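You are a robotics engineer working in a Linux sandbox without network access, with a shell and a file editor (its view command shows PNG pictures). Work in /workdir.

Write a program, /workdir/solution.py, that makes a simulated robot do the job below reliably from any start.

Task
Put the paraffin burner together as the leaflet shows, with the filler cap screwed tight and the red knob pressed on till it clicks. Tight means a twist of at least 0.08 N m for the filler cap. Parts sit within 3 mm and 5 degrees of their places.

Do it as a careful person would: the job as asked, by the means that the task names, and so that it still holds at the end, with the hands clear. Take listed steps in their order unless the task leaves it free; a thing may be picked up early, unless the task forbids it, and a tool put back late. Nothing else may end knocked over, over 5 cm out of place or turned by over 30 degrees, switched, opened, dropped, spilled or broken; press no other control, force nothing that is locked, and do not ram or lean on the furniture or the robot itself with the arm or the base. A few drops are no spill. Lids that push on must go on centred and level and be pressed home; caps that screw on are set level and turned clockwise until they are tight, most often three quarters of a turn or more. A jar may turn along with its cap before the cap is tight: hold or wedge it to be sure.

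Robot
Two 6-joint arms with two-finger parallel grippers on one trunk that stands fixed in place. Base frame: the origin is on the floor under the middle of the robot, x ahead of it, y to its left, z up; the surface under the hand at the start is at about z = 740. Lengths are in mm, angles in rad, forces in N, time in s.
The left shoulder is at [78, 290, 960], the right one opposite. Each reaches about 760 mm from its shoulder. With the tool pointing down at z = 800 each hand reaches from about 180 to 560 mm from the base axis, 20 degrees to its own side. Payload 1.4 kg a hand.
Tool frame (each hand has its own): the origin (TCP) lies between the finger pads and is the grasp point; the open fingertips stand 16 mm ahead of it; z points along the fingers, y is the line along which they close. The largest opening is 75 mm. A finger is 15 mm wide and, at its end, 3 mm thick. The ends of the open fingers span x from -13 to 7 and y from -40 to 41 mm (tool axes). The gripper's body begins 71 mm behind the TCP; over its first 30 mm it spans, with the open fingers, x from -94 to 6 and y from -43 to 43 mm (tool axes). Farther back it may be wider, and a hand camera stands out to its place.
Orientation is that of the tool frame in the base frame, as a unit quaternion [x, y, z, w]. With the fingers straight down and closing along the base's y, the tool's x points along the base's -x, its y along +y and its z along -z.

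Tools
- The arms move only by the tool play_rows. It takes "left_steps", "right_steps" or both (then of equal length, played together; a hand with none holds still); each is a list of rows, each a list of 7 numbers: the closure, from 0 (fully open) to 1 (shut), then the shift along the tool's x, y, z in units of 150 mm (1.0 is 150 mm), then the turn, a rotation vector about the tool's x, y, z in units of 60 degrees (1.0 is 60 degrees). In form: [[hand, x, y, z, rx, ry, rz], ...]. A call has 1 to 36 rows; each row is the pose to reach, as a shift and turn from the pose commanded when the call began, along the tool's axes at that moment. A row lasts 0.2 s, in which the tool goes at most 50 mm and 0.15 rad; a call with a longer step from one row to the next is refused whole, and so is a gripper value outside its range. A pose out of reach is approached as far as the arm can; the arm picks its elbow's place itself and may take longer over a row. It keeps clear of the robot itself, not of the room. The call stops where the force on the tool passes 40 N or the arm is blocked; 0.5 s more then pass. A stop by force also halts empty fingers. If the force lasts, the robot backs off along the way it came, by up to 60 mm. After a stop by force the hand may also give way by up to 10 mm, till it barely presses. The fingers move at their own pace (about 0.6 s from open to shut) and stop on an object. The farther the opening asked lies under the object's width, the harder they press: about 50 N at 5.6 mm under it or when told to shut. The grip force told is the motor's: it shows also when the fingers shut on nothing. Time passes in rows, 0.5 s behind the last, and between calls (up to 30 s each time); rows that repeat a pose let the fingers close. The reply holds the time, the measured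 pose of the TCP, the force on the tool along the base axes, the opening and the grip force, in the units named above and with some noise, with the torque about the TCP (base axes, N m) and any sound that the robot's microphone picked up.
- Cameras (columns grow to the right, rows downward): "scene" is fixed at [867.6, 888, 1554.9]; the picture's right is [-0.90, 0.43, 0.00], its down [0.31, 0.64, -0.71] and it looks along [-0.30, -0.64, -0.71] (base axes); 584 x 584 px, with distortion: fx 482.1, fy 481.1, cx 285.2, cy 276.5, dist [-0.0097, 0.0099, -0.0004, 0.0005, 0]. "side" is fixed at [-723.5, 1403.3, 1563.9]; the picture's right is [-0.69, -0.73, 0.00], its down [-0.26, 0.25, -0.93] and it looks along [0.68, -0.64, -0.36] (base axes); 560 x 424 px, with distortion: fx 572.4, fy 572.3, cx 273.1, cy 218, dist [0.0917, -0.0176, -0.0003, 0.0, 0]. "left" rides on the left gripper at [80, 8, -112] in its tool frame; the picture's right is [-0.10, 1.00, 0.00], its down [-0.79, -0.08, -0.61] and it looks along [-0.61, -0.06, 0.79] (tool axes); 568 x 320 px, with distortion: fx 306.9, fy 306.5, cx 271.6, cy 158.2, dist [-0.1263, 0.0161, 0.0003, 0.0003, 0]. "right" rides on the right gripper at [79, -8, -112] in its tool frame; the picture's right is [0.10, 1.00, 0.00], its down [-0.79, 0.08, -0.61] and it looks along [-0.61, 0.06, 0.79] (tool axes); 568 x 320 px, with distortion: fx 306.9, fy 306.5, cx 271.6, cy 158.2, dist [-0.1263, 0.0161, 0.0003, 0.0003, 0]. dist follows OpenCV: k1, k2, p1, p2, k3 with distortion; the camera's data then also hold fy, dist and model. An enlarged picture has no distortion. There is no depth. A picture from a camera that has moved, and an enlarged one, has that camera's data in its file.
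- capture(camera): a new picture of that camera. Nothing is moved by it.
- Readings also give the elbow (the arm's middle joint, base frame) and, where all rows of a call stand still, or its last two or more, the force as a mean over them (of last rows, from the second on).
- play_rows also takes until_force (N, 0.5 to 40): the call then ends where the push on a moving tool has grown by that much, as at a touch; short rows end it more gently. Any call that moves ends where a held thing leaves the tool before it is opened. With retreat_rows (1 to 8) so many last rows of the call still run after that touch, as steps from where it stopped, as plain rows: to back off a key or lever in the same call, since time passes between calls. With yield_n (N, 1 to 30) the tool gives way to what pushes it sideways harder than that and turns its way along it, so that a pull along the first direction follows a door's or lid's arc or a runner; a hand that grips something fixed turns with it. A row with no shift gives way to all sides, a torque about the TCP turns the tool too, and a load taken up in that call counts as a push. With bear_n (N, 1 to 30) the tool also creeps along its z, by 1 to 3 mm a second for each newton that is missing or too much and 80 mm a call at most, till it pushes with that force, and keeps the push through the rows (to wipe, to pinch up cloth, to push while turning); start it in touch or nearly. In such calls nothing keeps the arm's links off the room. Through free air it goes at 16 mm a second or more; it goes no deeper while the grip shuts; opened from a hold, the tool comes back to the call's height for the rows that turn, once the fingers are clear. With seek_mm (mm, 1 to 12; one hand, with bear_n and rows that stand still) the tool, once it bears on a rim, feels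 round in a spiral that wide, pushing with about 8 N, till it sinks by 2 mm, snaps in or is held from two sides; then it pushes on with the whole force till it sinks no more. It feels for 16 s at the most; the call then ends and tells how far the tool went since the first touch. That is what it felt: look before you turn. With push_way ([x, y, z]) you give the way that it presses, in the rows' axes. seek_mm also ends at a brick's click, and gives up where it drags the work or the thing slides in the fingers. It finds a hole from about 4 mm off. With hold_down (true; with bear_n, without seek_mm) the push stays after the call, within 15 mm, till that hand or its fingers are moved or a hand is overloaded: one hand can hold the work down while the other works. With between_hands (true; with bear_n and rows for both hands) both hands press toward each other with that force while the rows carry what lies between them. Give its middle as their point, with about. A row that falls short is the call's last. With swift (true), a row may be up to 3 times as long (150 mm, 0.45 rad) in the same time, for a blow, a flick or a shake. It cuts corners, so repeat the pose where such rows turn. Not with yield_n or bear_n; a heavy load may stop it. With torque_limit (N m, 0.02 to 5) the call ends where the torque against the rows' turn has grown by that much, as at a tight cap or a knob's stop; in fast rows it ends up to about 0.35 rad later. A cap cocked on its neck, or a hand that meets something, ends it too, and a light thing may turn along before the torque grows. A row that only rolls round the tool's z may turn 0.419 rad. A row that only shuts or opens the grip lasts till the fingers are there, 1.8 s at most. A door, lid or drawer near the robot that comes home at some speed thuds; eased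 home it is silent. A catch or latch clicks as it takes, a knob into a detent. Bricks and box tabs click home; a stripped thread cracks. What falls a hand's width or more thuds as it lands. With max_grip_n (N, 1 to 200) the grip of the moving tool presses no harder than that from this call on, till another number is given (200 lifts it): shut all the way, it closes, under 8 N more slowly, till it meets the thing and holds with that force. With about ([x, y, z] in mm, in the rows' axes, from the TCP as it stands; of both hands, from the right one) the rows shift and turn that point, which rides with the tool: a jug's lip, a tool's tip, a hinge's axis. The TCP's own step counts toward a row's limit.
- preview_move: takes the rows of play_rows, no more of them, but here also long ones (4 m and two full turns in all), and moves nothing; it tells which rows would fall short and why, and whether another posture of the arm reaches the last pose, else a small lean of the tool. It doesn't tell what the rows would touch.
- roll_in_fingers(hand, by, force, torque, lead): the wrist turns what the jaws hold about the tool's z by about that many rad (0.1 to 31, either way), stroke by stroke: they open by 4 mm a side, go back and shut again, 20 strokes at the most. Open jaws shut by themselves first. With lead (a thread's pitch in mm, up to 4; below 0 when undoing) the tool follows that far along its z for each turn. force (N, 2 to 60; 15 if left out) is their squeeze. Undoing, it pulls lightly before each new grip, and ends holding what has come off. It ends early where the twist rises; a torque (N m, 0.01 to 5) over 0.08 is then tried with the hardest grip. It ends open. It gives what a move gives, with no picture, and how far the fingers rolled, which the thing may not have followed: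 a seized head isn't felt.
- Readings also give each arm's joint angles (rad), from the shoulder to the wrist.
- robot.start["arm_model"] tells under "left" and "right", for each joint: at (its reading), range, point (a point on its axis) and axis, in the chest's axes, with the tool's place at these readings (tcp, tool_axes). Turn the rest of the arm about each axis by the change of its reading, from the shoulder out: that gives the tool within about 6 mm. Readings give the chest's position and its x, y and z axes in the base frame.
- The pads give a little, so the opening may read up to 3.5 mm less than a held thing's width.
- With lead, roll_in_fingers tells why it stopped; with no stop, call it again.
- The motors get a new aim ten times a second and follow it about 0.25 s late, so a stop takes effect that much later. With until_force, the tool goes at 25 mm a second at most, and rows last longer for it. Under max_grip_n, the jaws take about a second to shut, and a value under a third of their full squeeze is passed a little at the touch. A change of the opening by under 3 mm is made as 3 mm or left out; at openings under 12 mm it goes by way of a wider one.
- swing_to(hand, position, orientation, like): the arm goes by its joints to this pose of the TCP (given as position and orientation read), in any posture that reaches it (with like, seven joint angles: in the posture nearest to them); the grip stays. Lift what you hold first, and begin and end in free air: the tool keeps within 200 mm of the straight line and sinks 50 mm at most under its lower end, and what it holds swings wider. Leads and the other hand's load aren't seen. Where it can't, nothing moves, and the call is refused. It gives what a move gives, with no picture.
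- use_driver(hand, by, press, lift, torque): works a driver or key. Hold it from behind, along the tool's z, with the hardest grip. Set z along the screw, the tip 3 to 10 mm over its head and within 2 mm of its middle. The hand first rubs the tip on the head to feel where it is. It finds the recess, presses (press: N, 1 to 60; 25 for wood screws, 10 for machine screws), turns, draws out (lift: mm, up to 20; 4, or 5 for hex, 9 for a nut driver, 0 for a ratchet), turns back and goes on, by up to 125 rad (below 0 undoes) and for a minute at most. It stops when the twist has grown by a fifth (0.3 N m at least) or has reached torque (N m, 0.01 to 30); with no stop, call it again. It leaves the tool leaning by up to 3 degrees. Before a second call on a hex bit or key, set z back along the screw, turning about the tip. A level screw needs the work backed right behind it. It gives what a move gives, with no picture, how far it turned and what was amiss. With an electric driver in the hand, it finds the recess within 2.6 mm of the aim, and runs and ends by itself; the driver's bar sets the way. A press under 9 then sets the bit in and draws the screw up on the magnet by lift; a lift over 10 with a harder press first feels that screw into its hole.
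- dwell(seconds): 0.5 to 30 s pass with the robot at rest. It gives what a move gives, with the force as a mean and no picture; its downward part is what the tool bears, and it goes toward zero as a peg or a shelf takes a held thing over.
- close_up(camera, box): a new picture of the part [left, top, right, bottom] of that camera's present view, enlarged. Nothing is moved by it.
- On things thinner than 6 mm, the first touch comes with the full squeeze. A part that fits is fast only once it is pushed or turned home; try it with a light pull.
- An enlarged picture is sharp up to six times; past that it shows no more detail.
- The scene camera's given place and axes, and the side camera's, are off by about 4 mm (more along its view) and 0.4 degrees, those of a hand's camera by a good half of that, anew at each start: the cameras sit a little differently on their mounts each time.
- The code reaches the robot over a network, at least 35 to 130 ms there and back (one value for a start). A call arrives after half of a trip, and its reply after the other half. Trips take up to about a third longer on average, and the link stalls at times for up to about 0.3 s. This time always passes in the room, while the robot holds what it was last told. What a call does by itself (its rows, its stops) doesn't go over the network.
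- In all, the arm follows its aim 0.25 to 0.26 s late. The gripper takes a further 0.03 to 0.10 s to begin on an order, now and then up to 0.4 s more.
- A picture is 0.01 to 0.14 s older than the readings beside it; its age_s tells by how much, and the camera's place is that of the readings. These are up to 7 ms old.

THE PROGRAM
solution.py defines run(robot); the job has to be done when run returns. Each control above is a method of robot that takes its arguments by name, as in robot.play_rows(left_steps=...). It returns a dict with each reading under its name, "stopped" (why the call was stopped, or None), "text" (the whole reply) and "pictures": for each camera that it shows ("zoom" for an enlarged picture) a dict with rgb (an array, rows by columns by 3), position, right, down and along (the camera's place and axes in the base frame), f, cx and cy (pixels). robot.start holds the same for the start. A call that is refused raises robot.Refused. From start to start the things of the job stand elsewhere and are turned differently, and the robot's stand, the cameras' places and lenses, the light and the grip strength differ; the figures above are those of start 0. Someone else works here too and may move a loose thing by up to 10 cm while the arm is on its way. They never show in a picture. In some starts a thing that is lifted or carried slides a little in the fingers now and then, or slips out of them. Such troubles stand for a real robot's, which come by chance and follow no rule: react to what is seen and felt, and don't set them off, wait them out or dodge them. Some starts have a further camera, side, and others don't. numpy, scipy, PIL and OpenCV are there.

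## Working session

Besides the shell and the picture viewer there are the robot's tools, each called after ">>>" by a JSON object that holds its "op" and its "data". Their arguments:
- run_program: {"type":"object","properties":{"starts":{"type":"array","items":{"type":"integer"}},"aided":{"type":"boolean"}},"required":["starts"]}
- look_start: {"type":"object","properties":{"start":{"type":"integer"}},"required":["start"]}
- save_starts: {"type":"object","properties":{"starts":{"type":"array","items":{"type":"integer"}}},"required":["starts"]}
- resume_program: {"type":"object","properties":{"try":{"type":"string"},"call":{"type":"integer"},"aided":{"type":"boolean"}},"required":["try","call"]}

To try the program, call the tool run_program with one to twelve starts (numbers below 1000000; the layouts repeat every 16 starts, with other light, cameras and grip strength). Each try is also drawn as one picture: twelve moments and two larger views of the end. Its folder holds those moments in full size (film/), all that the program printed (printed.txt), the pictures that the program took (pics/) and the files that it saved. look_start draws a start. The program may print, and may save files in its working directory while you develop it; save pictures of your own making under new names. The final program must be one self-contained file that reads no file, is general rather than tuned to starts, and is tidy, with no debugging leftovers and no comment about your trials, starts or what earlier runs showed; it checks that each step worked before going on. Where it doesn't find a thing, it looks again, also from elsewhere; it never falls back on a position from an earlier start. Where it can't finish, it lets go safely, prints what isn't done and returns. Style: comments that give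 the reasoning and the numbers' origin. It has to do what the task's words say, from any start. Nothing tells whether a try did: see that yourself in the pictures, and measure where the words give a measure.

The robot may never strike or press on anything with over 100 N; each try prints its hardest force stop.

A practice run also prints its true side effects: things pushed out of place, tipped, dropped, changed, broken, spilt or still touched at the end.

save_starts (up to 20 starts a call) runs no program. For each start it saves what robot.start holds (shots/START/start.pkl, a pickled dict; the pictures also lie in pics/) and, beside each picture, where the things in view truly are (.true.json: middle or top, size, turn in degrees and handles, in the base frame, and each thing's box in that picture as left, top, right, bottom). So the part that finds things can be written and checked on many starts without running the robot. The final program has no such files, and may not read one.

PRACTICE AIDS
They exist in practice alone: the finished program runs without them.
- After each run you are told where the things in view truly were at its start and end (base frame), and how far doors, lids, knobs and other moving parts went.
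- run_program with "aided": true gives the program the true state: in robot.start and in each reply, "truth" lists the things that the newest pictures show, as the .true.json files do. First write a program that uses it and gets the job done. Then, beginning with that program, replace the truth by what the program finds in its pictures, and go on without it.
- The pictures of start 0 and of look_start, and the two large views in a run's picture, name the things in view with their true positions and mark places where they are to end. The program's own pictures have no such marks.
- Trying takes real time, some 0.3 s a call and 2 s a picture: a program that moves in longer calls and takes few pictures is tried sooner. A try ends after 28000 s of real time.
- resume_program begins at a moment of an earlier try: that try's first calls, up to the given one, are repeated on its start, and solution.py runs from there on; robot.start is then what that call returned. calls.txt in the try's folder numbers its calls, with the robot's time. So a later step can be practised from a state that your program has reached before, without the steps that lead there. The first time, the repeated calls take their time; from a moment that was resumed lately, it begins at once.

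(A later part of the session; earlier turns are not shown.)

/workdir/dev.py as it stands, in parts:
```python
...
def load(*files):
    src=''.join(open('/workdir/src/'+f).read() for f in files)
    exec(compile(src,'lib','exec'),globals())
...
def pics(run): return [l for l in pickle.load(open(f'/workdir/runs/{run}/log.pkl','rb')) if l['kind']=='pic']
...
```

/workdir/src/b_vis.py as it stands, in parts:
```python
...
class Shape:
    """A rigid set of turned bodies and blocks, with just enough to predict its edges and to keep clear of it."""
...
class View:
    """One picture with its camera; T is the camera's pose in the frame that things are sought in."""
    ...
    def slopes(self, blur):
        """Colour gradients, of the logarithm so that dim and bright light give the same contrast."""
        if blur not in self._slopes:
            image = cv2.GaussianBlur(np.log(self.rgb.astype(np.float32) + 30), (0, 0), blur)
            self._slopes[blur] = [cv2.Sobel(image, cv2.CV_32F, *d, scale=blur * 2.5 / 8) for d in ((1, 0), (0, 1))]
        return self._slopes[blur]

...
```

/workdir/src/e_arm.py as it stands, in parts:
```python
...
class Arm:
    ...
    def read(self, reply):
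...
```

```bash
cd /workdir && cut -c1-190 runs/007_start2/printed.txt | head -150
```

```text
[    4|   4] #1 cal 0.47
[   10|   8] #2 cal 0.53
[   21|  15] #3 cal 0.47
[   31|  22] #4 cal 0.54
[   34|  25] #5 cal 0.56
[   52|  37] #6 cal 0.58
[   56|  41] #7 cal 0.56
[   59|  43] #8 cal 0.59
[   62|  47] #9 cal 0.59
[   66|  50] #10 cal 0.6
[   76|  56] cal [-0.42  0.11  0.11  0.69  0.52 -1.79] [ 0.86  0.04  0.17 -0.83  1.61  3.07] [ 0.21 -1.21 -2.09] [0.45 0.01 0.41] [502.15 265.91  -0.9  739.94]
[   76|  57] true tank [503. 260. 740.] -0.91
[   76|  57] knob costs [ inf  inf 7.35 5.25 6.15  inf  inf  inf  inf  inf  inf]
[   82|  62] #11 see knob 0.38 [-2.58  2.95  0.03]
[   85|  63] grasp miss [ 1.06  1.28 -0.2  -0.03 -0.02 -0.03]
[   88|  66] width 25.1 35.6 [ 1.37  0.95  0.84 -0.01  0.32  0.19]
[  112|  92] observer 0.58 True
[  112|  93] #12 sight knob 0.61 249 [0.22 0.41 0.64] 0.51 442 [-1.45  0.81 -0.55] | part 0.61 113 dhold [-0.8  -0.07 -0.19 -0.06 -0.12 -0.  ]
[  112|  93]     off [-0.14 -1.16 19.78] tilt [-0.36 -0.34] sd [0.19 0.2  0.16 0.57 0.55 0.01]
[  114|  96] #13 sight knob 0.62 140 [0.28 0.62 0.73] 0.46 235 [-1.42  0.7  -0.22] | part 0.65 112 dhold [-0.06  0.03  0.15  0.04 -0.03 -0.  ]
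[  114|  96]     off [0.13 0.13 6.34] tilt [0.13 0.03] sd [0.14 0.18 0.13 0.53 0.44 0.01]
[  115|  97]    down [ 0.26  0.16 76.17] tilt [ 0.14 -0.06] lag 1.52 F [ 0.2 -1.   0.4] dq [-1.04 10.62 -2.06 -1.95 -2.63 -2.63]
[  116|  98]    down [-0.14 -0.18 73.17] tilt [ 0.14 -0.06] lag 2.53 F [-0.2  0.3  0.4] dq [-1.02 14.51 -5.36 -2.54 -2.62 -2.61]
[  117|  99]    down [ 0.01 -0.13 70.58] tilt [0.27 0.06] lag 3.94 F [-0.5  0.2  2.2] dq [ -1.14  10.34   8.05 -14.78  -2.64  -2.73]
[  118| 100]    down [ 0.08  0.11 70.17] tilt [ 0.18 -0.02] lag 7.53 F [ 5.8 -0.7  0.3] dq [ -0.88  15.16  13.4  -22.95  -2.6   -2.47]
[  119| 101]    down [-0.05 -0.02 62.38] tilt [0.27 0.06] lag 3.74 F [ 1.  -0.9  3.3] dq [ -0.91  10.64   6.71 -13.74  -2.6   -2.51]
[  119| 102]    down [-0.05 -0.02 61.88] tilt [0.27 0.06] lag 7.24 F [ 1.8 -1.5  5. ] dq [ -0.91  14.04  14.35 -24.78  -2.6   -2.51]
[  120| 103]    down [-0.03 -0.16 61.78] tilt [0.27 0.06] lag 11.14 F [ 0.8 -1.   7.3] dq [ -1.14  18.46  21.68 -36.54  -2.64  -2.73]
[  121| 104]    down [-0.11  0.05 61.58] tilt [0.22 0.02] lag 14.94 F [ 2.2 -2.1  9.3] dq [ -0.71  23.6   27.29 -46.28  -2.57  -2.31]
[  122| 105]    down [-0.16  0.12 61.27] tilt [-0.03 -0.21] lag 18.62 F [ 1.1 -0.3  9.8] dq [ -0.55  36.64  17.61 -43.65  -2.54  -2.16]
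[  123| 107]    down [ 0.13  0.01 61.07] tilt [-0.03 -0.21] lag 22.42 F [ 1.6 -0.4 10.7] dq [ -1.11  40.37  25.89 -55.65  -2.64  -2.7 ]
[  124| 108]    down [ 0.19  0.   60.86] tilt [-0.19 -0.2 ] lag 26.21 F [ 2.8 -0.3 12.2] dq [ -0.44  47.81  27.17 -62.38  -0.52  -2.05]
[  124| 109]    down [-0.22  0.14 59.96] tilt [-0.11 -0.13] lag 29.32 F [-3.7  0.6 12.7] dq [  0.33  50.44  34.73 -74.57  -0.56  -2.27]
[  125| 110]    down [-0.05  0.16 59.96] tilt [-0.37 -0.35] lag 33.3 F [-2.1 -0.3 14.2] dq [  0.11  63.64  25.99 -73.04  -0.41  -1.5 ]
[  126| 112]    down [ 0.14 -0.09 59.76] tilt [-0.41 -0.39] lag 37.1 F [-2.7  0.5 13.3] dq [ -0.51  70.58  28.26 -81.24  -0.53  -2.12]
[  127| 113]    down [ 0.14 -0.09 59.46] tilt [-0.41 -0.39] lag 40.8 F [-2.7  0.3 14.5] dq [ -0.51  76.07  32.87 -91.33  -0.53  -2.12]
[  127| 115] #14 sight knob 0.73 51 [-0.39  0.67 -1.54] 0.39 83 [-1.72 -0.58  0.6 ] | part 0.62 98 dhold [-0.43  0.04  0.32  0.05  0.46  0.  ]
[  127| 115]     off [  0.34   0.38 -10.2 ] tilt [-0.28 -0.13] sd [0.14 0.16 0.14 0.53 0.44 0.01]
[  132| 121] #15 after knob 0.42 [-0.26 -0.3  61.32] [ 0.58 -0.42]
[  132| 122] [([503.0, 260.0, 791.0], [740.0, 843.0], 0), ([542.0, 212.0, 812.0], [802.0, 821.0], 0)]
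[  132| 123] filler cap costs [ inf  inf  inf 7.32 7.53 7.94 8.4  9.22 9.8   inf  inf]
[  149| 133] #16 see filler cap 0.28 [0.82 2.37 0.43]
[  149| 133] wick costs [  inf   inf   inf   inf   inf   inf   inf 10.6  10.37   inf   inf]
[  154| 137] #17 see wick 0.23 [ -3.31 -14.07   1.06]
[  154| 137] collar costs [10.47  8.13  6.2   6.14  6.56  6.89  7.23  7.57  8.1    inf   inf]
[  164| 144] #18 see collar 0.26 [-0.65 -2.21  0.33]
[  164| 144] narrow tube costs [inf inf inf inf inf inf inf inf inf inf inf]
[  164| 144] wide tube costs [ inf  inf 5.3  2.54 2.65 2.97 3.51 4.14 4.54 5.07 8.9 ]
[  175| 152] #19 see wide tube 0.54 [-3.17  6.22  0.5 ]
[  178| 154] grasp miss [ 0.61  0.11 -0.17 -0.1  -0.19 -0.14]
[  182| 157] width 50.8 16.4 [ 1.44  0.22  1.69 -0.09  0.21 -0.03]
[  193| 170] observer 0.59 False
[  193| 172] #20 sight wide tube 0.53 270 [ 0.35 -1.05  0.3 ] 0.37 381 [-1.32 -4.98 -9.38] | part 0.5 186 dhold [-0.93  0.24 -0.37  0.28  0.19  0.  ]
[  193| 172]     off [-3.38  0.7  31.91] tilt [ 0.09 -0.24] sd [0.39 0.2  0.36 0.22 0.23 0.01]
[  197| 176] #21 sight wide tube 0.48 225 [ 0.24 -1.54  0.04] 0.12 357 [ 1.23 -1.   -0.11] | part 0.53 186 dhold [ 0.25 -0.   -0.05  0.05 -0.12 -0.  ]
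[  197| 176]     off [-0.09  2.31  4.24] tilt [-0.18 -0.11] sd [0.33 0.19 0.32 0.2  0.19 0.01]
[  200| 179] settled [ 0.  0.  0. -0. -0.  0.] [ 0.35 -1.96 -1.4 ]
[  200| 180] #22 sight wide tube 0.5 213 [ 0.19 -0.61  0.2 ] 0.12 357 [ 0.82 -1.58 -1.43] | part 0.52 185 dhold [-0.01  0.05  0.07  0.02 -0.04 -0.  ]
[  200| 180]     off [ 2.76 -1.16  2.39] tilt [-0.33  0.18] sd [0.32 0.2  0.32 0.21 0.19 0.01]
[  202| 183] settled [ 0. -0.  0. -0. -0.  0.] [-1.58 -0.02 -1.37]
[  202| 184] #23 sight wide tube 0.49 210 [ 0.08 -0.74  0.17] 0.12 358 [ 0.92 -1.58 -1.81] | part 0.52 183 dhold [ 0.03 -0.05  0.05 -0.04 -0.02 -0.  ]
[  202| 184]     off [-0.95 -0.91  2.39] tilt [0.24 0.14] sd [0.32 0.2  0.32 0.2  0.19 0.01]
[  205| 187] settled [ 0.  0.  0. -0. -0.  0.] [-0.53 -0.51  0.28]
[  205| 189] #24 sight wide tube 0.51 213 [ 0.42 -0.18  0.22] 0.12 359 [ 1.02 -1.4  -1.19] | part 0.5 183 dhold [-0.03  0.06 -0.02  0.03 -0.   -0.  ]
[  205| 189]     off [ 0.67 -0.93  4.16] tilt [-0.21  0.22] sd [0.34 0.2  0.33 0.21 0.2  0.01]
[  208| 191] settled [ 0. -0.  0. -0. -0.  0.] [-0.54  0.78  0.95]
[  209| 192]    down [ 1.02 -0.55 92.17] tilt [-0.29  0.14] lag 0.99 F [-0.2  0.2 -0.6] dq [  3.06  -0.9    8.74 -11.77   2.11   9.28]
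[  210| 193]    down [ 1.58 -0.42 89.17] tilt [-0.34  0.11] lag 1.99 F [-0.2 -0.4 -0.7] dq [  2.67  -1.11  13.08 -14.89   2.04   6.9 ]
[  211| 194]    down [ 1.49 -1.46 83.29] tilt [-0.18  0.28] lag 0.12 F [ 0.   0.5 -1. ] dq [  1.36  -3.7    9.96 -13.18   2.17   7.58]
[  212| 195]    down [ 1.58 -0.58 81.37] tilt [-0.34  0.11] lag 2.19 F [-0.1 -0.8 -0.7] dq [  2.6   -0.06  12.15 -15.03   2.4    8.79]
[  212| 195]    down [ 1.31 -0.19 77.17] tilt [-0.38  0.07] lag 1.99 F [ 4.3 -0.9  0. ] dq [  3.76   0.95   9.67 -12.55   2.24   7.97]
[  213| 196]    down [ 1.09 -1.67 72.58] tilt [-0.26  0.2 ] lag 1.4 F [0.3 0.  0.2] dq [  1.97   2.12   5.33 -12.38   2.28   8.18]
[  214| 197]    down [ 1.45 -1.3  69.18] tilt [-0.34  0.11] lag 2.0 F [-1.6  0.5 -0.9] dq [  2.05   3.13   6.04 -12.1    2.3    8.26]
[  215| 198]    down [ 2.04 -0.48 65.08] tilt [-0.42  0.03] lag 1.89 F [-0.4 -0.4  0. ] dq [  2.43   1.51   8.38 -10.83   2.37   8.64]
[  216| 199]    down [ 2.04 -0.2  61.17] tilt [-0.38  0.07] lag 2.0 F [3.9 0.  0.2] dq [  2.98  -0.44  12.14 -13.63   2.09   7.21]
[  216| 200]    down [ 1.43 -1.23 56.38] tilt [-0.34  0.11] lag 1.21 F [ 0.4 -0.3 -0.7] dq [ 2.56  2.71  3.57 -9.2   2.02  6.79]
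[  217| 201]    down [ 2.16 -0.83 54.38] tilt [-0.38  0.07] lag 3.2 F [2.3 0.1 2.3] dq [  1.98   2.65  11.79 -16.38   2.28   8.19]
[  218| 202]    down [ 2.01 -0.72 54.08] tilt [-0.38  0.07] lag 6.91 F [1.7 0.3 5.1] dq [  2.41   6.46  20.33 -28.73   2.37   8.62]
[  219| 203]    down [ 2.07 -0.64 53.88] tilt [-0.38  0.07] lag 10.71 F [0.6 1.4 4.9] dq [  2.43  10.07  29.64 -41.65   2.37   8.63]
[  219| 205] #25 sight wide tube 0.63 157 [-0.15 -0.45 -0.47] 0.12 360 [ 0.94 -1.83 -2.17] | part 0.37 160 dhold [ 0.36 -0.01 -1.64  0.13 -0.59  0.  ]
[  219| 205]     off [  0.73   1.84 -37.39] tilt [-0.26 -0.96] sd [0.29 0.25 0.28 0.35 0.31 0.01]
[  223| 210] #26 after wide tube 0.23 [-1.2   0.17 67.51] [-2.8  -2.21]
[  223| 211] [([503.0, 260.0, 791.0], [740.0, 843.0], 0), ([505.0, 261.0, 835.0], [795.0, 875.0], 0)]
[  223| 211] jacket costs [ inf  inf  inf 5.74 4.49 5.   5.23 5.55 5.98 8.06  inf]
[  238| 222] #27 see jacket 0.48 [-2.45  1.9   0.42]
[  241| 224] grasp miss [-0.65 -0.86  0.28  0.25 -0.02 -0.09]
[  244| 227] width 58.9 18.4 [-0.07 -1.38  1.66  0.09 -0.01  0.05]
[  269| 254] observer 0.59 True
[  269| 256] #28 sight jacket 0.48 131 [1.43 1.83 0.45] 0.23 235 [ 0.33 -0.65  0.72] | part 0.42 391 dhold [-1.86 -0.17 -0.09 -0.07 -0.22  0.  ]
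[  269| 256]     off [-4.15 -7.19 18.49] tilt [0.48 0.35] sd [0.17 0.17 0.14 0.21 0.16 0.01]
[  271| 259] #29 sight jacket 0.49 126 [1.28 1.73 0.67] 0.27 113 [ 0.51 -0.02  0.55] | part 0.45 388 dhold [-0.03 -0.03 -0.04 -0.04  0.02 -0.  ]
[  271| 259]     off [1.02 0.9  3.91] tilt [-0.27  0.04] sd [0.15 0.16 0.12 0.2  0.15 0.01]
[  273| 262] settled [ 0. -0.  0. -0. -0.  0.] [ 1.8   0.59 -0.59]
[  273| 263] #30 sight jacket 0.52 127 [1.51 0.92 0.69] 0.24 127 [ 0.52 -0.1   0.29] | part 0.44 389 dhold [ 0.07 -0.03 -0.1  -0.01  0.02 -0.  ]
[  273| 263]     off [0.14 2.6  3.37] tilt [-0.04  0.06] sd [0.15 0.16 0.13 0.2  0.14 0.01]
[  276| 266] settled [ 0.  0.  0. -0. -0.  0.] [-1.27  0.65 -2.77]
[  276| 268] #31 sight jacket 0.52 125 [ 1.27 -0.04  0.81] 0.38 80 [-0.9   0.26  0.3 ] | part 0.39 389 dhold [ 0.72  0.04  0.32 -0.17  0.77 -0.  ]
[  276| 268]     off [-1.45  1.02  1.16] tilt [0.83 1.03] sd [0.18 0.17 0.13 0.27 0.18 0.01]
[  279| 271] settled [ 0.  0.  0. -0. -0. -0.] [-0.1  -0.8   0.58]
[  279| 272] #32 sight jacket 0.5 126 [1.39 0.22 0.77] 0.31 116 [-0.85  0.33  0.54] | part 0.41 391 dhold [-0.03  0.03 -0.58  0.16 -0.87 -0.  ]
[  279| 272]     off [ 0.67 -0.54  4.  ] tilt [-0.42 -0.8 ] sd [0.16 0.15 0.13 0.2  0.16 0.01]
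[  282| 274] settled [ 0. -0.  0.  0. -0.  0.] [0.97 0.76 3.38]
[  282| 275]    down [ -0.55  -2.03 160.08] tilt [-0.11 -0.46] lag -2.89 F [ 2.3  1.  -0.2] dq [  4.   -12.05   6.73 -15.57   2.05   5.8 ]
[  283| 276]    down [  0.95  -0.74 158.5 ] tilt [-0.34 -0.72] lag -0.5 F [ 0.4  0.1 -1.4] dq [  3.51 -13.36  17.26 -18.8    1.87   5.34]
[  284| 277]    down [ -0.48  -1.3  151.8 ] tilt [-0.07 -0.42] lag -3.17 F [2.1 0.5 0.3] dq [  4.96 -15.89  11.6  -17.61   2.38   6.7 ]
[  285| 278]    down [ -0.17  -1.52 148.3 ] tilt [-0.07 -0.42] lag -2.67 F [ 2.6  0.5 -0.8] dq [  4.03 -16.12  13.92 -19.69   2.06   5.83]
[  286| 279]    down [ -0.44  -1.96 144.1 ] tilt [ 0.01 -0.34] lag -2.87 F [ 0.9  0.7 -0.7] dq [  3.72 -16.47  14.   -21.42   1.95   5.54]
[  286| 280]    down [ -0.57  -1.35 140.1 ] tilt [-0.19 -0.39] lag -2.88 F [ 4.8 -0.5  0.4] dq [  5.85 -13.94   9.62 -16.57   3.99   5.66]
[  287| 281]    down [  0.21  -2.05 135.5 ] tilt [-0.11 -0.46] lag -3.48 F [3.3 0.2 1.2] dq [  2.43 -14.02   7.39 -14.26   2.2    6.2 ]
[  288| 282]    down [ -0.38  -2.11 132.  ] tilt [-0.03 -0.38] lag -2.97 F [ 1.1 -0.3 -0.4] dq [  3.22 -14.61  10.6  -18.88   1.77   5.07]
[  289| 283]    down [ -0.19  -1.39 127.7 ] tilt [-0.19 -0.55] lag -3.28 F [ 0.7  0.1 -1.5] dq [  3.99 -12.22   5.1  -11.78   2.04   5.79]
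[  290| 284]    down [ -1.1   -1.22 124.2 ] tilt [-0.23 -0.59] lag -2.78 F [-1.8  0.1 -1.5] dq [  5.68  -8.76   1.67 -10.81   1.93   5.5 ]
[  290| 285]    down [ -0.41  -1.79 121.49] tilt [-0.26 -0.63] lag -1.49 F [1.6 1.3 0.5] dq [  3.65  -7.33   4.5  -14.07   1.92   5.47]
[  291| 286]    down [  0.71  -1.36 118.79] tilt [-0.46 -0.84] lag -0.2 F [ 6.1  0.2 -0.1] dq [  2.47  -5.07   5.37 -12.2    2.22   6.24]
[  292| 287]    down [  0.45  -0.99 115.3 ] tilt [-0.34 -0.72] lag 0.31 F [-0.1 -0.2 -0.2] dq [  3.37  -8.79  13.56 -19.66   1.82   5.21]
[  293| 288]    down [ -0.37  -1.51 110.59] tilt [-0.38 -0.76] lag -0.39 F [ 2.6 -1.2  0.1] dq [  3.88  -3.86   3.11 -13.15   2.     5.69]
[  294| 289]    down [ -1.57  -1.06 106.9 ] tilt [-0.38 -0.76] lag -0.09 F [ 2.3 -0.8  0.1] dq [  6.52  -1.62   0.93 -13.21   2.23   6.28]
[  295| 290]    down [ -0.54  -1.51 103.69] tilt [-0.42 -0.8 ] lag 0.71 F [ 2.1 -0.3  0.1] dq [  4.07  -1.35   3.54 -15.09   2.07   5.87]
[  296| 291]    down [ -0.48  -2.05 100.59] tilt [-0.42 -0.8 ] lag 1.61 F [-0.1  0.6 -0.6] dq [  3.06   0.78   3.93 -17.59   1.71   4.92]
[  296| 292]    down [-0.45 -1.22 97.59] tilt [-0.58 -0.96] lag 2.6 F [-0.1 -0.5  0.1] dq [  4.31   3.85   2.54 -15.29   2.16   6.09]
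[  297| 293]    down [-0.45 -1.68 93.69] tilt [-0.66 -1.05] lag 2.7 F [-0.2  0.5 -1. ] dq [  3.51   7.77  -3.4  -11.26   1.87   5.34]
[  298| 294]    down [ 0.17 -0.86 89.4 ] tilt [-0.66 -1.05] lag 2.4 F [ 1.4  0.3 -0.4] dq [  3.7    3.76   1.52 -12.17   1.94   5.52]
[  299| 295]    down [-0.06 -1.29 85.  ] tilt [-0.55 -0.91] lag 2.01 F [ 2.3  0.  -0.1] dq [  3.6    1.98   3.2  -15.09   2.63   6.29]
[  300| 296]    down [-0.16 -0.89 81.4 ] tilt [-0.62 -1.01] lag 2.41 F [-0.4  0.5 -1.5] dq [  4.13   3.98   1.39 -13.27   2.09   5.92]
[  300| 297]    down [-0.05 -0.41 78.2 ] tilt [-0.7  -1.09] lag 3.2 F [ 0.  -0.6 -0.3] dq [  4.56   5.56   1.84 -13.28   1.52   4.46]
[  301| 298]    down [ 0.03 -0.28 73.91] tilt [-0.66 -1.05] lag 2.91 F [ 0.  -0.1  0.1] dq [  4.69   3.77   3.59 -14.26   2.3    6.45]
[  302| 299]    down [ 0.06 -0.37 70.31] tilt [-0.74 -1.13] lag 3.31 F [ 1.8 -0.2 -0.6] dq [  4.42   6.8    0.16 -11.85   2.2    6.19]
[  303| 300]    down [-0.55 -1.08 66.01] tilt [-0.58 -0.96] lag 3.02 F [0.2 0.3 0. ] dq [  4.29   5.85   1.18 -15.93   2.15   6.07]
[  304| 301]    down [ 0.23 -0.75 62.01] tilt [-0.67 -1.04] lag 3.02 F [ 0.4  0.1 -0.6] dq [  3.57   5.34   1.61 -13.84   1.89   4.4 ]
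[  305| 302]    down [-0.1  -0.11 57.72] tilt [-0.58 -0.97] lag 2.73 F [ 0.9 -0.8 -0.5] dq [  4.86   2.18   5.75 -16.81   1.63   4.73]
[  305| 303]    down [ 0.52  0.06 53.82] tilt [-0.58 -0.96] lag 2.83 F [ 0.5  0.3 -0.7] dq [  4.11   0.48   8.9  -18.28   2.09   5.9 ]
[  306| 304]    down [ 0.55 -0.39 50.72] tilt [-0.74 -1.13] lag 3.72 F [-0.6  0.8  2.1] dq [  3.29   7.2    1.23 -13.33   1.79   5.14]
[  307| 305]    down [ 0.54  0.22 50.72] tilt [-0.78 -1.17] lag 7.72 F [-0.2 -0.3  5.1] dq [  4.3   12.08  10.11 -26.09   2.16   6.08]
[  308| 307]    down [ 0.57  0.74 50.42] tilt [-0.85 -1.26] lag 11.42 F [ 1.6 -1.3  7.1] dq [  4.97  17.93  16.02 -35.83   1.66   4.84]
[  308| 308] #33 sight jacket 0.46 286 [ 0.1   0.25 -0.4 ] 0.72 204 [-0.76  1.37 -0.31] | part 0.52 170 dhold [-1.22 -0.43  0.99  0.39  1.1   0.  ]
[  308| 308]     off [   0.24    1.57 -107.15] tilt [ 0.21 -0.19] sd [0.29 0.27 0.31 0.32 0.29 0.01]
[  313| 315] #34 after jacket 0.32 [-0.27  1.18 57.91] [ 0.61 -0.84]
[  313| 316] [([503.0, 260.0, 791.0], [740.0, 843.0], 0), ([505.0, 262.0, 835.0], [795.0, 875.0], 0)]
[  313| 316] spreader costs [  inf   inf   inf 11.23 11.85 12.69 13.31 13.8  14.11   inf   inf]
[  331| 328] #35 see spreader 0.5 [-1.5   1.33  0.21]
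[  334| 330] grasp miss [ 0.92 -0.44  0.83 -0.01 -0.25  0.35]
[  338| 334] width 13.0 16.1 [ 2.05 -0.82  2.43  0.17  0.21  0.35]
[  360| 356] observer 0.59 True
[  360| 357] #36 sight spreader 0.18 467 [0.64 1.41 0.47] 0.19 400 [-0.13  0.77  0.83] | part 0.45 166 dhold [-0.13  0.09 -1.08  0.21 -1.65 -0.  ]
[  360| 357]     off [-1.44 -0.69 22.99] tilt [-1.08 -1.4 ] sd [0.24 0.18 0.19 0.5  0.6  0.01]
[  362| 360] #37 sight spreader 0.13 392 [0.18 0.78 0.73] 0.12 298 [0.81 2.28 3.35] | part 0.31 178 dhold [-0.66 -0.31 -3.01  0.24 -0.08  0.  ]
[  362| 360]     off [-0.35 -0.02  1.95] tilt [ 0.01 -0.18] sd [0.21 0.24 0.17 0.47 0.48 0.01]
[  363| 361]    down [  0.13  -0.02 159.38] tilt [ 0.04 -0.21] lag 1.43 F [5.6 0.4 1.2] dq [ 2.69  7.88  1.97 -5.17  0.63  8.84]
[  364| 362]    down [ -1.13  -0.65 153.3 ] tilt [0.31 0.08] lag -0.64 F [ 0.  -0.1  0. ] dq [ 3.88  5.49 -2.46 -5.35  0.51  8.05]
[  365| 363]    down [ -0.57  -0.74 149.09] tilt [0.31 0.08] lag -0.84 F [0.3 0.  0. ] dq [ 2.86  3.85 -0.46 -5.71  0.35  7.03]
```

View /workdir/runs/007_start2/film.png

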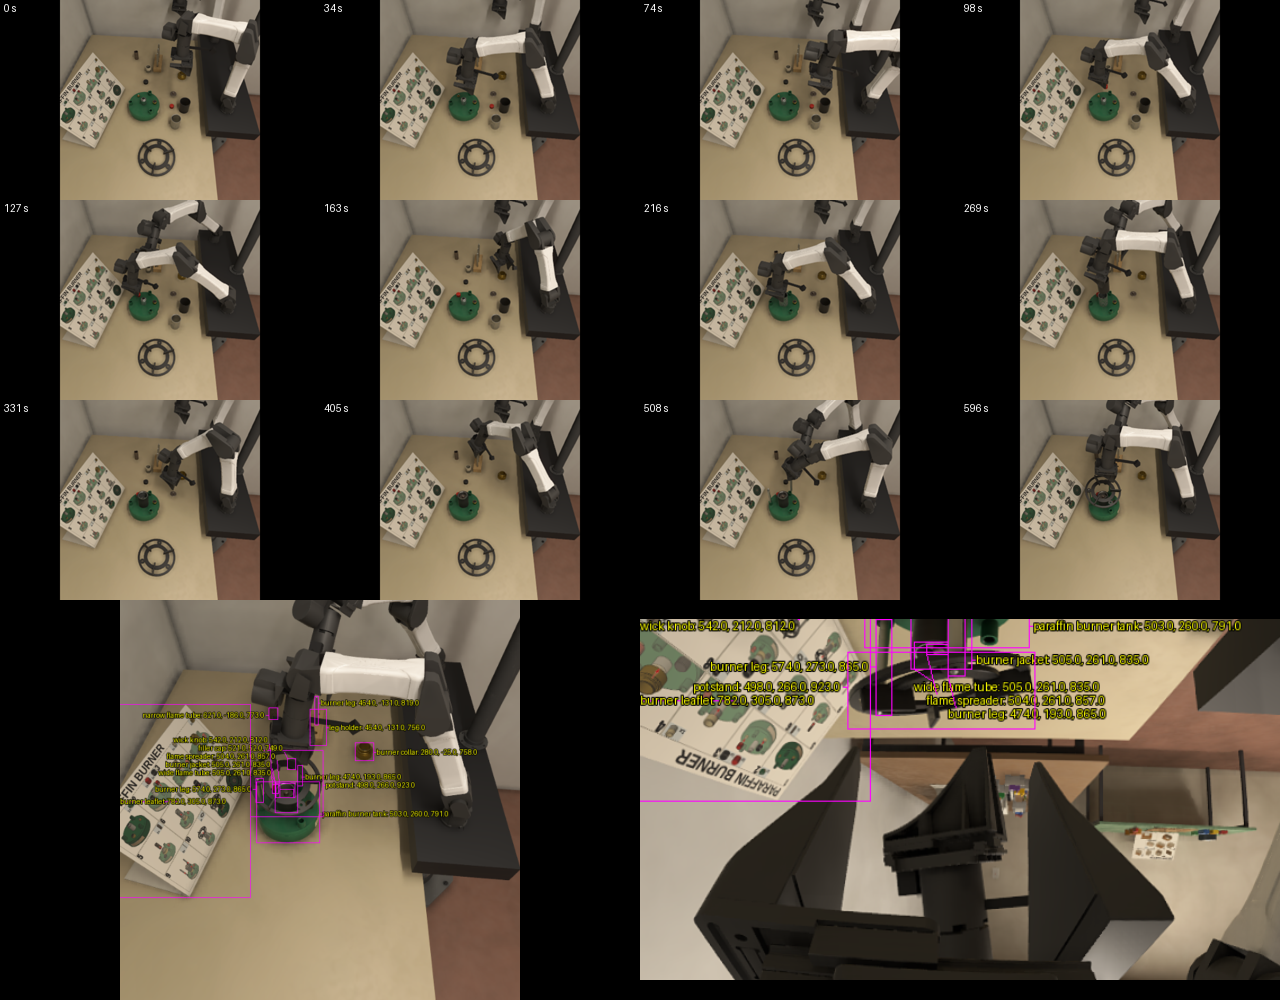

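```bash
cd /workdir && cat > show.py <<'E'
import sys,cv2,numpy as np
run=sys.argv[1]; n=int(sys.argv[2]); ims=[]
for k in sys.argv[3:]:
    im=cv2.imread(f'/workdir/runs/{run}/n{int(k):03d}.jpg')
    ims.append(im)
h=max(i.shape[0] for i in ims); w=max(i.shape[1] for i in ims)
ims=[np.pad(i,((0,h-i.shape[0]),(0,w-i.shape[1]),(0,0))) for i in ims]
while len(ims)%n: ims.append(ims[0]*0)
cv2.imwrite('/workdir/v/a.png',np.vstack([np.hstack(ims[i:i+n]) for i in range(0,len(ims),n)]))
E
python3 show.py 007_start2 2 11 16 17 18 19 35; grep -v "   down" runs/007_start2/printed.txt | cut -c1-190 | sed -n '68,130p'
```

```text
[  276| 266] settled [ 0.  0.  0. -0. -0.  0.] [-1.27  0.65 -2.77]
[  276| 268] #31 sight jacket 0.52 125 [ 1.27 -0.04  0.81] 0.38 80 [-0.9   0.26  0.3 ] | part 0.39 389 dhold [ 0.72  0.04  0.32 -0.17  0.77 -0.  ]
[  276| 268]     off [-1.45  1.02  1.16] tilt [0.83 1.03] sd [0.18 0.17 0.13 0.27 0.18 0.01]
[  279| 271] settled [ 0.  0.  0. -0. -0. -0.] [-0.1  -0.8   0.58]
[  279| 272] #32 sight jacket 0.5 126 [1.39 0.22 0.77] 0.31 116 [-0.85  0.33  0.54] | part 0.41 391 dhold [-0.03  0.03 -0.58  0.16 -0.87 -0.  ]
[  279| 272]     off [ 0.67 -0.54  4.  ] tilt [-0.42 -0.8 ] sd [0.16 0.15 0.13 0.2  0.16 0.01]
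[  282| 274] settled [ 0. -0.  0.  0. -0.  0.] [0.97 0.76 3.38]
[  308| 308] #33 sight jacket 0.46 286 [ 0.1   0.25 -0.4 ] 0.72 204 [-0.76  1.37 -0.31] | part 0.52 170 dhold [-1.22 -0.43  0.99  0.39  1.1   0.  ]
[  308| 308]     off [   0.24    1.57 -107.15] tilt [ 0.21 -0.19] sd [0.29 0.27 0.31 0.32 0.29 0.01]
[  313| 315] #34 after jacket 0.32 [-0.27  1.18 57.91] [ 0.61 -0.84]
[  313| 316] [([503.0, 260.0, 791.0], [740.0, 843.0], 0), ([505.0, 262.0, 835.0], [795.0, 875.0], 0)]
[  313| 316] spreader costs [  inf   inf   inf 11.23 11.85 12.69 13.31 13.8  14.11   inf   inf]
[  331| 328] #35 see spreader 0.5 [-1.5   1.33  0.21]
[  334| 330] grasp miss [ 0.92 -0.44  0.83 -0.01 -0.25  0.35]
[  338| 334] width 13.0 16.1 [ 2.05 -0.82  2.43  0.17  0.21  0.35]
[  360| 356] observer 0.59 True
[  360| 357] #36 sight spreader 0.18 467 [0.64 1.41 0.47] 0.19 400 [-0.13  0.77  0.83] | part 0.45 166 dhold [-0.13  0.09 -1.08  0.21 -1.65 -0.  ]
[  360| 357]     off [-1.44 -0.69 22.99] tilt [-1.08 -1.4 ] sd [0.24 0.18 0.19 0.5  0.6  0.01]
[  362| 360] #37 sight spreader 0.13 392 [0.18 0.78 0.73] 0.12 298 [0.81 2.28 3.35] | part 0.31 178 dhold [-0.66 -0.31 -3.01  0.24 -0.08  0.  ]
[  362| 360]     off [-0.35 -0.02  1.95] tilt [ 0.01 -0.18] sd [0.21 0.24 0.17 0.47 0.48 0.01]
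[  378| 380] #38 sight spreader 0.22 255 [ 0.65  0.79 -0.75] 0.45 295 [0.29 0.98 0.61] | part 0.0 0 dhold [ 0.  0.  0.  0. -0.  0.]
[  378| 380]     off [ -1.19   0.16 -60.15] tilt [-0.2  -0.47] sd None
[  383| 387] #39 after spreader 0.13 [ -0.45  -1.66 137.09] [-0.28  0.32]
[  383| 388] [([503.0, 260.0, 791.0], [740.0, 843.0], 0), ([504.0, 261.0, 857.0], [843.0, 871.0], 0)]
[  383| 388] leg costs [ inf  inf  inf  inf  inf 2.79 2.97 3.28 3.77 4.69 5.84]
[  403| 400] #40 see leg 0.43 [0.79 1.39 0.4 ]
[  406| 402] grasp miss [ 1.49  0.71 -0.59 -0.02 -0.01  0.08]
[  410| 406] width 12.2 19.2 [ 1.39  0.    1.29 -0.31 -0.41 -0.1 ]
[  429| 428] observer 0.68 True
[  429| 430] #41 sight leg 0.06 153 [ 4.56 -0.88  4.33] 0.29 720 [-0.98  1.79  0.5 ] | part 0.53 199 dhold [ 3.78 -0.26  0.49  0.07 -0.37 -0.  ]
[  429| 430]     off [-5.52 -0.57 10.45] tilt [0.28 0.01] sd [0.43 0.27 0.42 0.23 0.39 0.01]
[  430| 433] #42 sight leg 0.05 102 [ 2.55 -0.19  2.27] 0.29 679 [-1.1   1.9   0.31] | part 0.57 200 dhold [-2.45  0.2   0.96 -0.03 -0.12  0.  ]
[  430| 433]     off [-0.35  0.13 13.12] tilt [-0.28 -0.38] sd [0.41 0.26 0.34 0.22 0.38 0.01]
[  433| 436] settled [ 0.  0.  0.  0. -0.  0.] [ 0.27 -1.53  0.73]
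[  433| 437] #43 sight leg 0.1 121 [ 1.9  -0.95  1.85] 0.29 663 [-1.16  1.8   0.36] | part 0.59 187 dhold [-0.61  0.04  0.14  0.02  0.05 -0.  ]
[  433| 437]     off [0.67 0.47 5.02] tilt [-0.29  0.35] sd [0.35 0.33 0.32 0.28 0.34 0.01]
[  436| 440] settled [ 0.  0.  0. -0. -0.  0.] [-0.43  0.83 -4.1 ]
[  436| 441] #44 sight leg 0.07 154 [ 1.79 -2.26  2.46] 0.27 626 [-1.18  1.67  0.39] | part 0.57 184 dhold [ 0.36 -0.01 -0.12 -0.02 -0.04 -0.  ]
[  436| 442]     off [-1.31  1.41 -0.95] tilt [0.19 0.02] sd [0.33 0.34 0.3  0.27 0.32 0.01]
[  439| 444] settled [ 0.  0.  0.  0. -0. -0.] [-1.17 -1.15  0.04]
[  439| 446] #45 sight leg 0.11 125 [ 1.3  -1.49  1.67] 0.28 662 [-1.17  1.96  0.35] | part 0.62 185 dhold [-0.45  0.04  0.17  0.02 -0.   -0.  ]
[  439| 446]     off [ 1.17 -1.29  4.76] tilt [-0.12  0.37] sd [0.35 0.33 0.32 0.27 0.34 0.01]
[  441| 449] settled [ 0. -0.  0. -0. -0. -0.] [-1.7   0.54 -1.16]
[  450| 464] #46 sight leg 0.04 276 [ 1.92 -3.79  1.71] 0.23 553 [-0.8  -0.14  0.96] | part 0.57 106 dhold [-2.49  0.43 -0.05  0.14  1.66  0.  ]
[  450| 464]     off [ -2.5    2.42 -27.3 ] tilt [0.59 0.05] sd [0.53 0.75 0.41 0.51 0.48 0.01]
[  455| 472] #47 after leg 0.52 [-0.09 -0.05 52.95] [ 0.01 -0.  ]
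[  455| 473] [([503.0, 260.0, 791.0], [740.0, 843.0], 0), ([576.0, 271.0, 864.0], [795.0, 934.0], 0), ([454.0, -131.0, 819.0], [750.0, 889.0], 0), ([454.0, -181.0, 819.0], [750.0, 889.0], 0)
[  455| 473] leg costs [ inf  inf  inf  inf  inf  inf 2.98 3.26 3.68 4.16 4.73]
[  476| 488] #48 see leg 0.24 [ 3.76 -1.83  0.31]
[  476| 488] leg costs [ inf  inf  inf  inf  inf  inf  inf 4.47 4.53 4.77 5.29]
[  480| 492] #49 see leg 0.43 [ 0.99 -7.56  0.18]
[  483| 494] grasp miss [ 0.7  -1.   -0.96 -0.06 -0.13 -0.05]
[  487| 498] width 11.9 19.9 [ 3.7  -1.21  3.07 -0.19  0.4  -0.19]
[  508| 519] observer 0.45 True
[  508| 521] #50 sight leg 0.15 565 [0.78 0.75 2.6 ] 0.29 1152 [-1.04  0.22 -1.36] | part 0.22 188 dhold [-9.97  1.12  0.59  0.62  2.97 -0.  ]
[  508| 521]     off [-12.62  -7.04  14.11] tilt [3.58 1.83] sd [0.66 0.41 2.65 0.41 0.83 0.01]
[  510| 524] #51 sight leg 0.14 538 [1.79 0.43 1.89] 0.3 1119 [-1.21  0.53 -1.42] | part 0.32 197 dhold [ 2.85  0.27  0.11  0.38 -2.16 -0.  ]
[  510| 524]     off [-0.53  1.85  4.55] tilt [-1.27 -1.69] sd [0.55 0.26 3.   0.24 0.78 0.01]
[  512| 527] settled [ 0.  0.  0.  0. -0.  0.] [ 0.46 -1.23  4.66]
[  512| 529] #52 sight leg 0.16 535 [ 1.15 -0.69  2.07] 0.3 1124 [-1.35  0.3  -1.35] | part 0.4 194 dhold [ 0.58 -0.    0.02 -0.03 -1.89 -0.  ]
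[  512| 529]     off [1.7  1.68 8.64] tilt [-2.33 -1.32] sd [0.44 0.26 3.   0.22 0.5  0.01]
[  515| 531] settled [ 0.  0.  0.  0. -0.  0.] [-0.67  0.13  0.29]
[  515| 533] #53 sight leg 0.15 557 [ 0.92  0.46 -1.49] 0.3 1110 [-1.29  0.32 -1.35] | part 0.52 185 dhold [-0.3   0.01  4.06 -0.   -0.29  0.  ]
```

View /workdir/v/a.png

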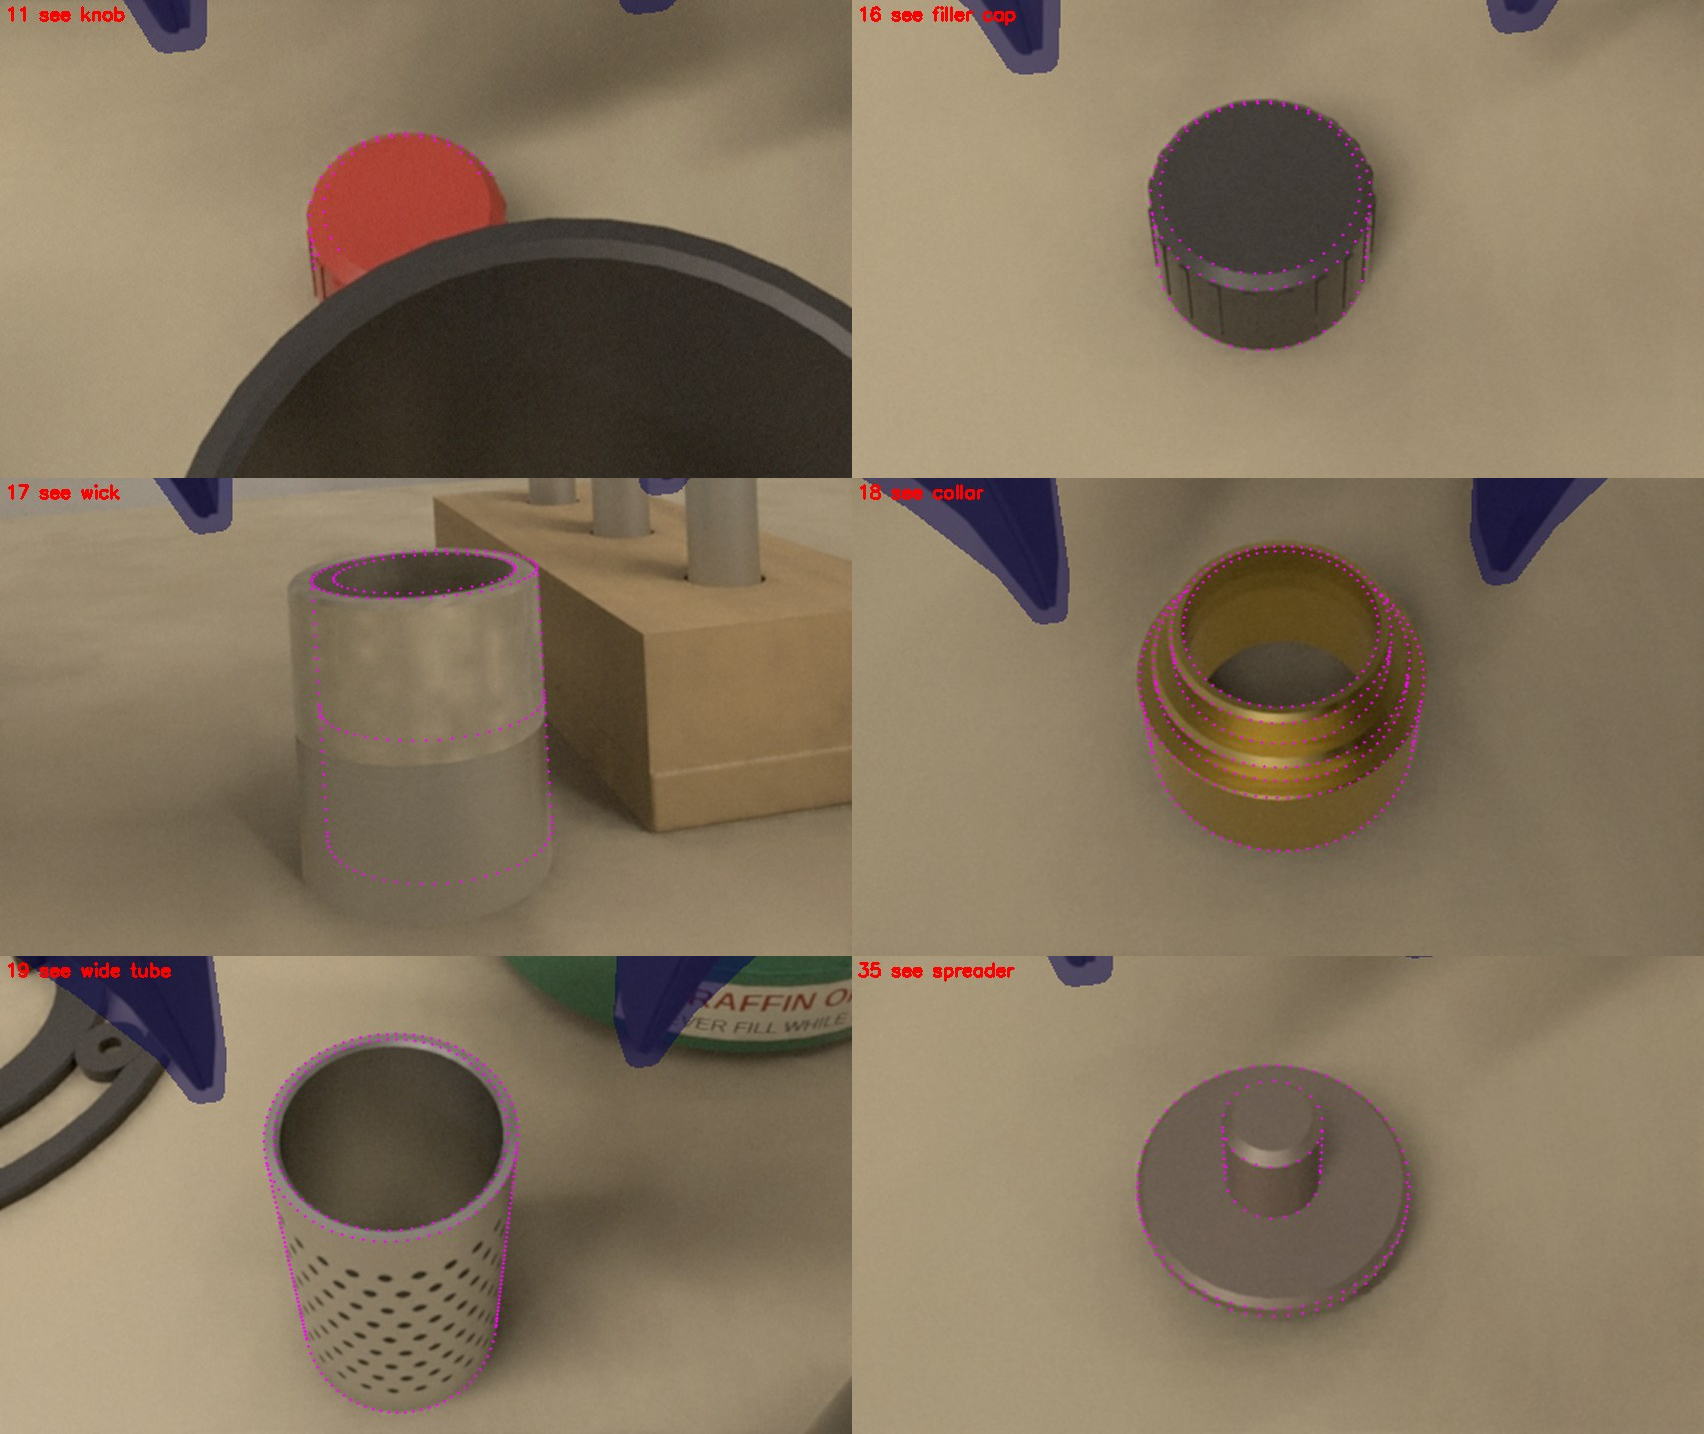

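```bash
cd /workdir && cat >> dev.py <<'E'
class _T: pass
def mkshape(d): return Shape(**d)
def load_note(run,n):
    r=pickle.load(open(f'/workdir/runs/{run}/n{n:03d}.pkl','rb')); V=[]
    for d in r['views']:
        v=View.__new__(View); v.T=d['T']; v.f=d['f']; v.c=d['c']; v.rgb=cv2.imdecode(d['rgb'],1); v.free=cv2.imdecode(d['free'],0)
        v.size=np.array(v.rgb.shape[1::-1]); v._slopes={}; v.hiders={}
        for name,s,P in d['hiders']:
            t=_T(); t.name=name; t.shape=mkshape(s); v.hiders[t]=P
        V.append(v)
    return r['tag'],V,[(mkshape(s),T) for s,T in r['items']],r['rest']
def notes(run): return sorted(int(f[-7:-4]) for f in glob.glob(f'/workdir/runs/{run}/n*.pkl'))
def drop(view,name):
    view.hiders={t:P for t,P in view.hiders.items() if t.name!=name}; return view
E
cat > /tmp/n.py <<'E'
exec(open('dev.py').read())
V=[load_note('007_start2',n)[1][-1] for n in (11,16,17,18,19,12,28,41)]
for run in ('005_start0','005_start7','006_start13'):
    V+= [View(l['pic']) for l in pics(run)[2:20:8]]
for v in V:
    o=[]
    for b in (1,1.5,2.5):
        gx,gy=v.slopes(b); o.append(np.percentile(np.linalg.norm(gx,axis=2),[30,50])*100)
    print(np.array(o).ravel(),v.rgb.mean().round(),v.f[0].round())
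E
python3 /tmp/n.py; python3 show.py 007_start2 1 13 29 41
```

```text
[0.83 1.31 0.84 1.33 0.87 1.44] 73.0 917.0
[0.61 0.91 0.59 0.9  0.57 0.92] 103.0 853.0
[0.81 1.24 0.81 1.28 0.8  1.42] 80.0 720.0
[0.83 1.29 0.83 1.35 0.89 1.56] 75.0 578.0
[0.87 1.43 0.91 1.62 1.1  2.15] 83.0 559.0
[1.34 2.27 1.38 2.44 1.53 2.94] 86.0 1018.0
[1.1  2.13 1.13 2.45 1.29 3.59] 114.0 586.0
[1.52 2.89 1.72 3.45 2.26 5.05] 93.0 403.0
[1.12 1.94 1.13 2.14 1.19 2.73] 94.0 451.0
[1.04 1.85 1.06 2.09 1.12 2.96] 103.0 445.0
[1.15 1.91 1.22 2.14 1.43 2.82] 95.0 506.0
[1.21 1.99 1.25 2.15 1.35 2.59] 108.0 547.0
[1.28 2.17 1.32 2.4  1.48 3.2 ] 109.0 496.0
[1.32 2.28 1.38 2.59 1.57 3.51] 105.0 420.0
[0.71 1.43 0.82 1.92 1.14 3.24] 123.0 431.0
[0.47 0.81 0.49 0.88 0.57 1.14] 140.0 459.0
[0.37 0.56 0.37 0.58 0.39 0.65] 166.0 1682.0
```

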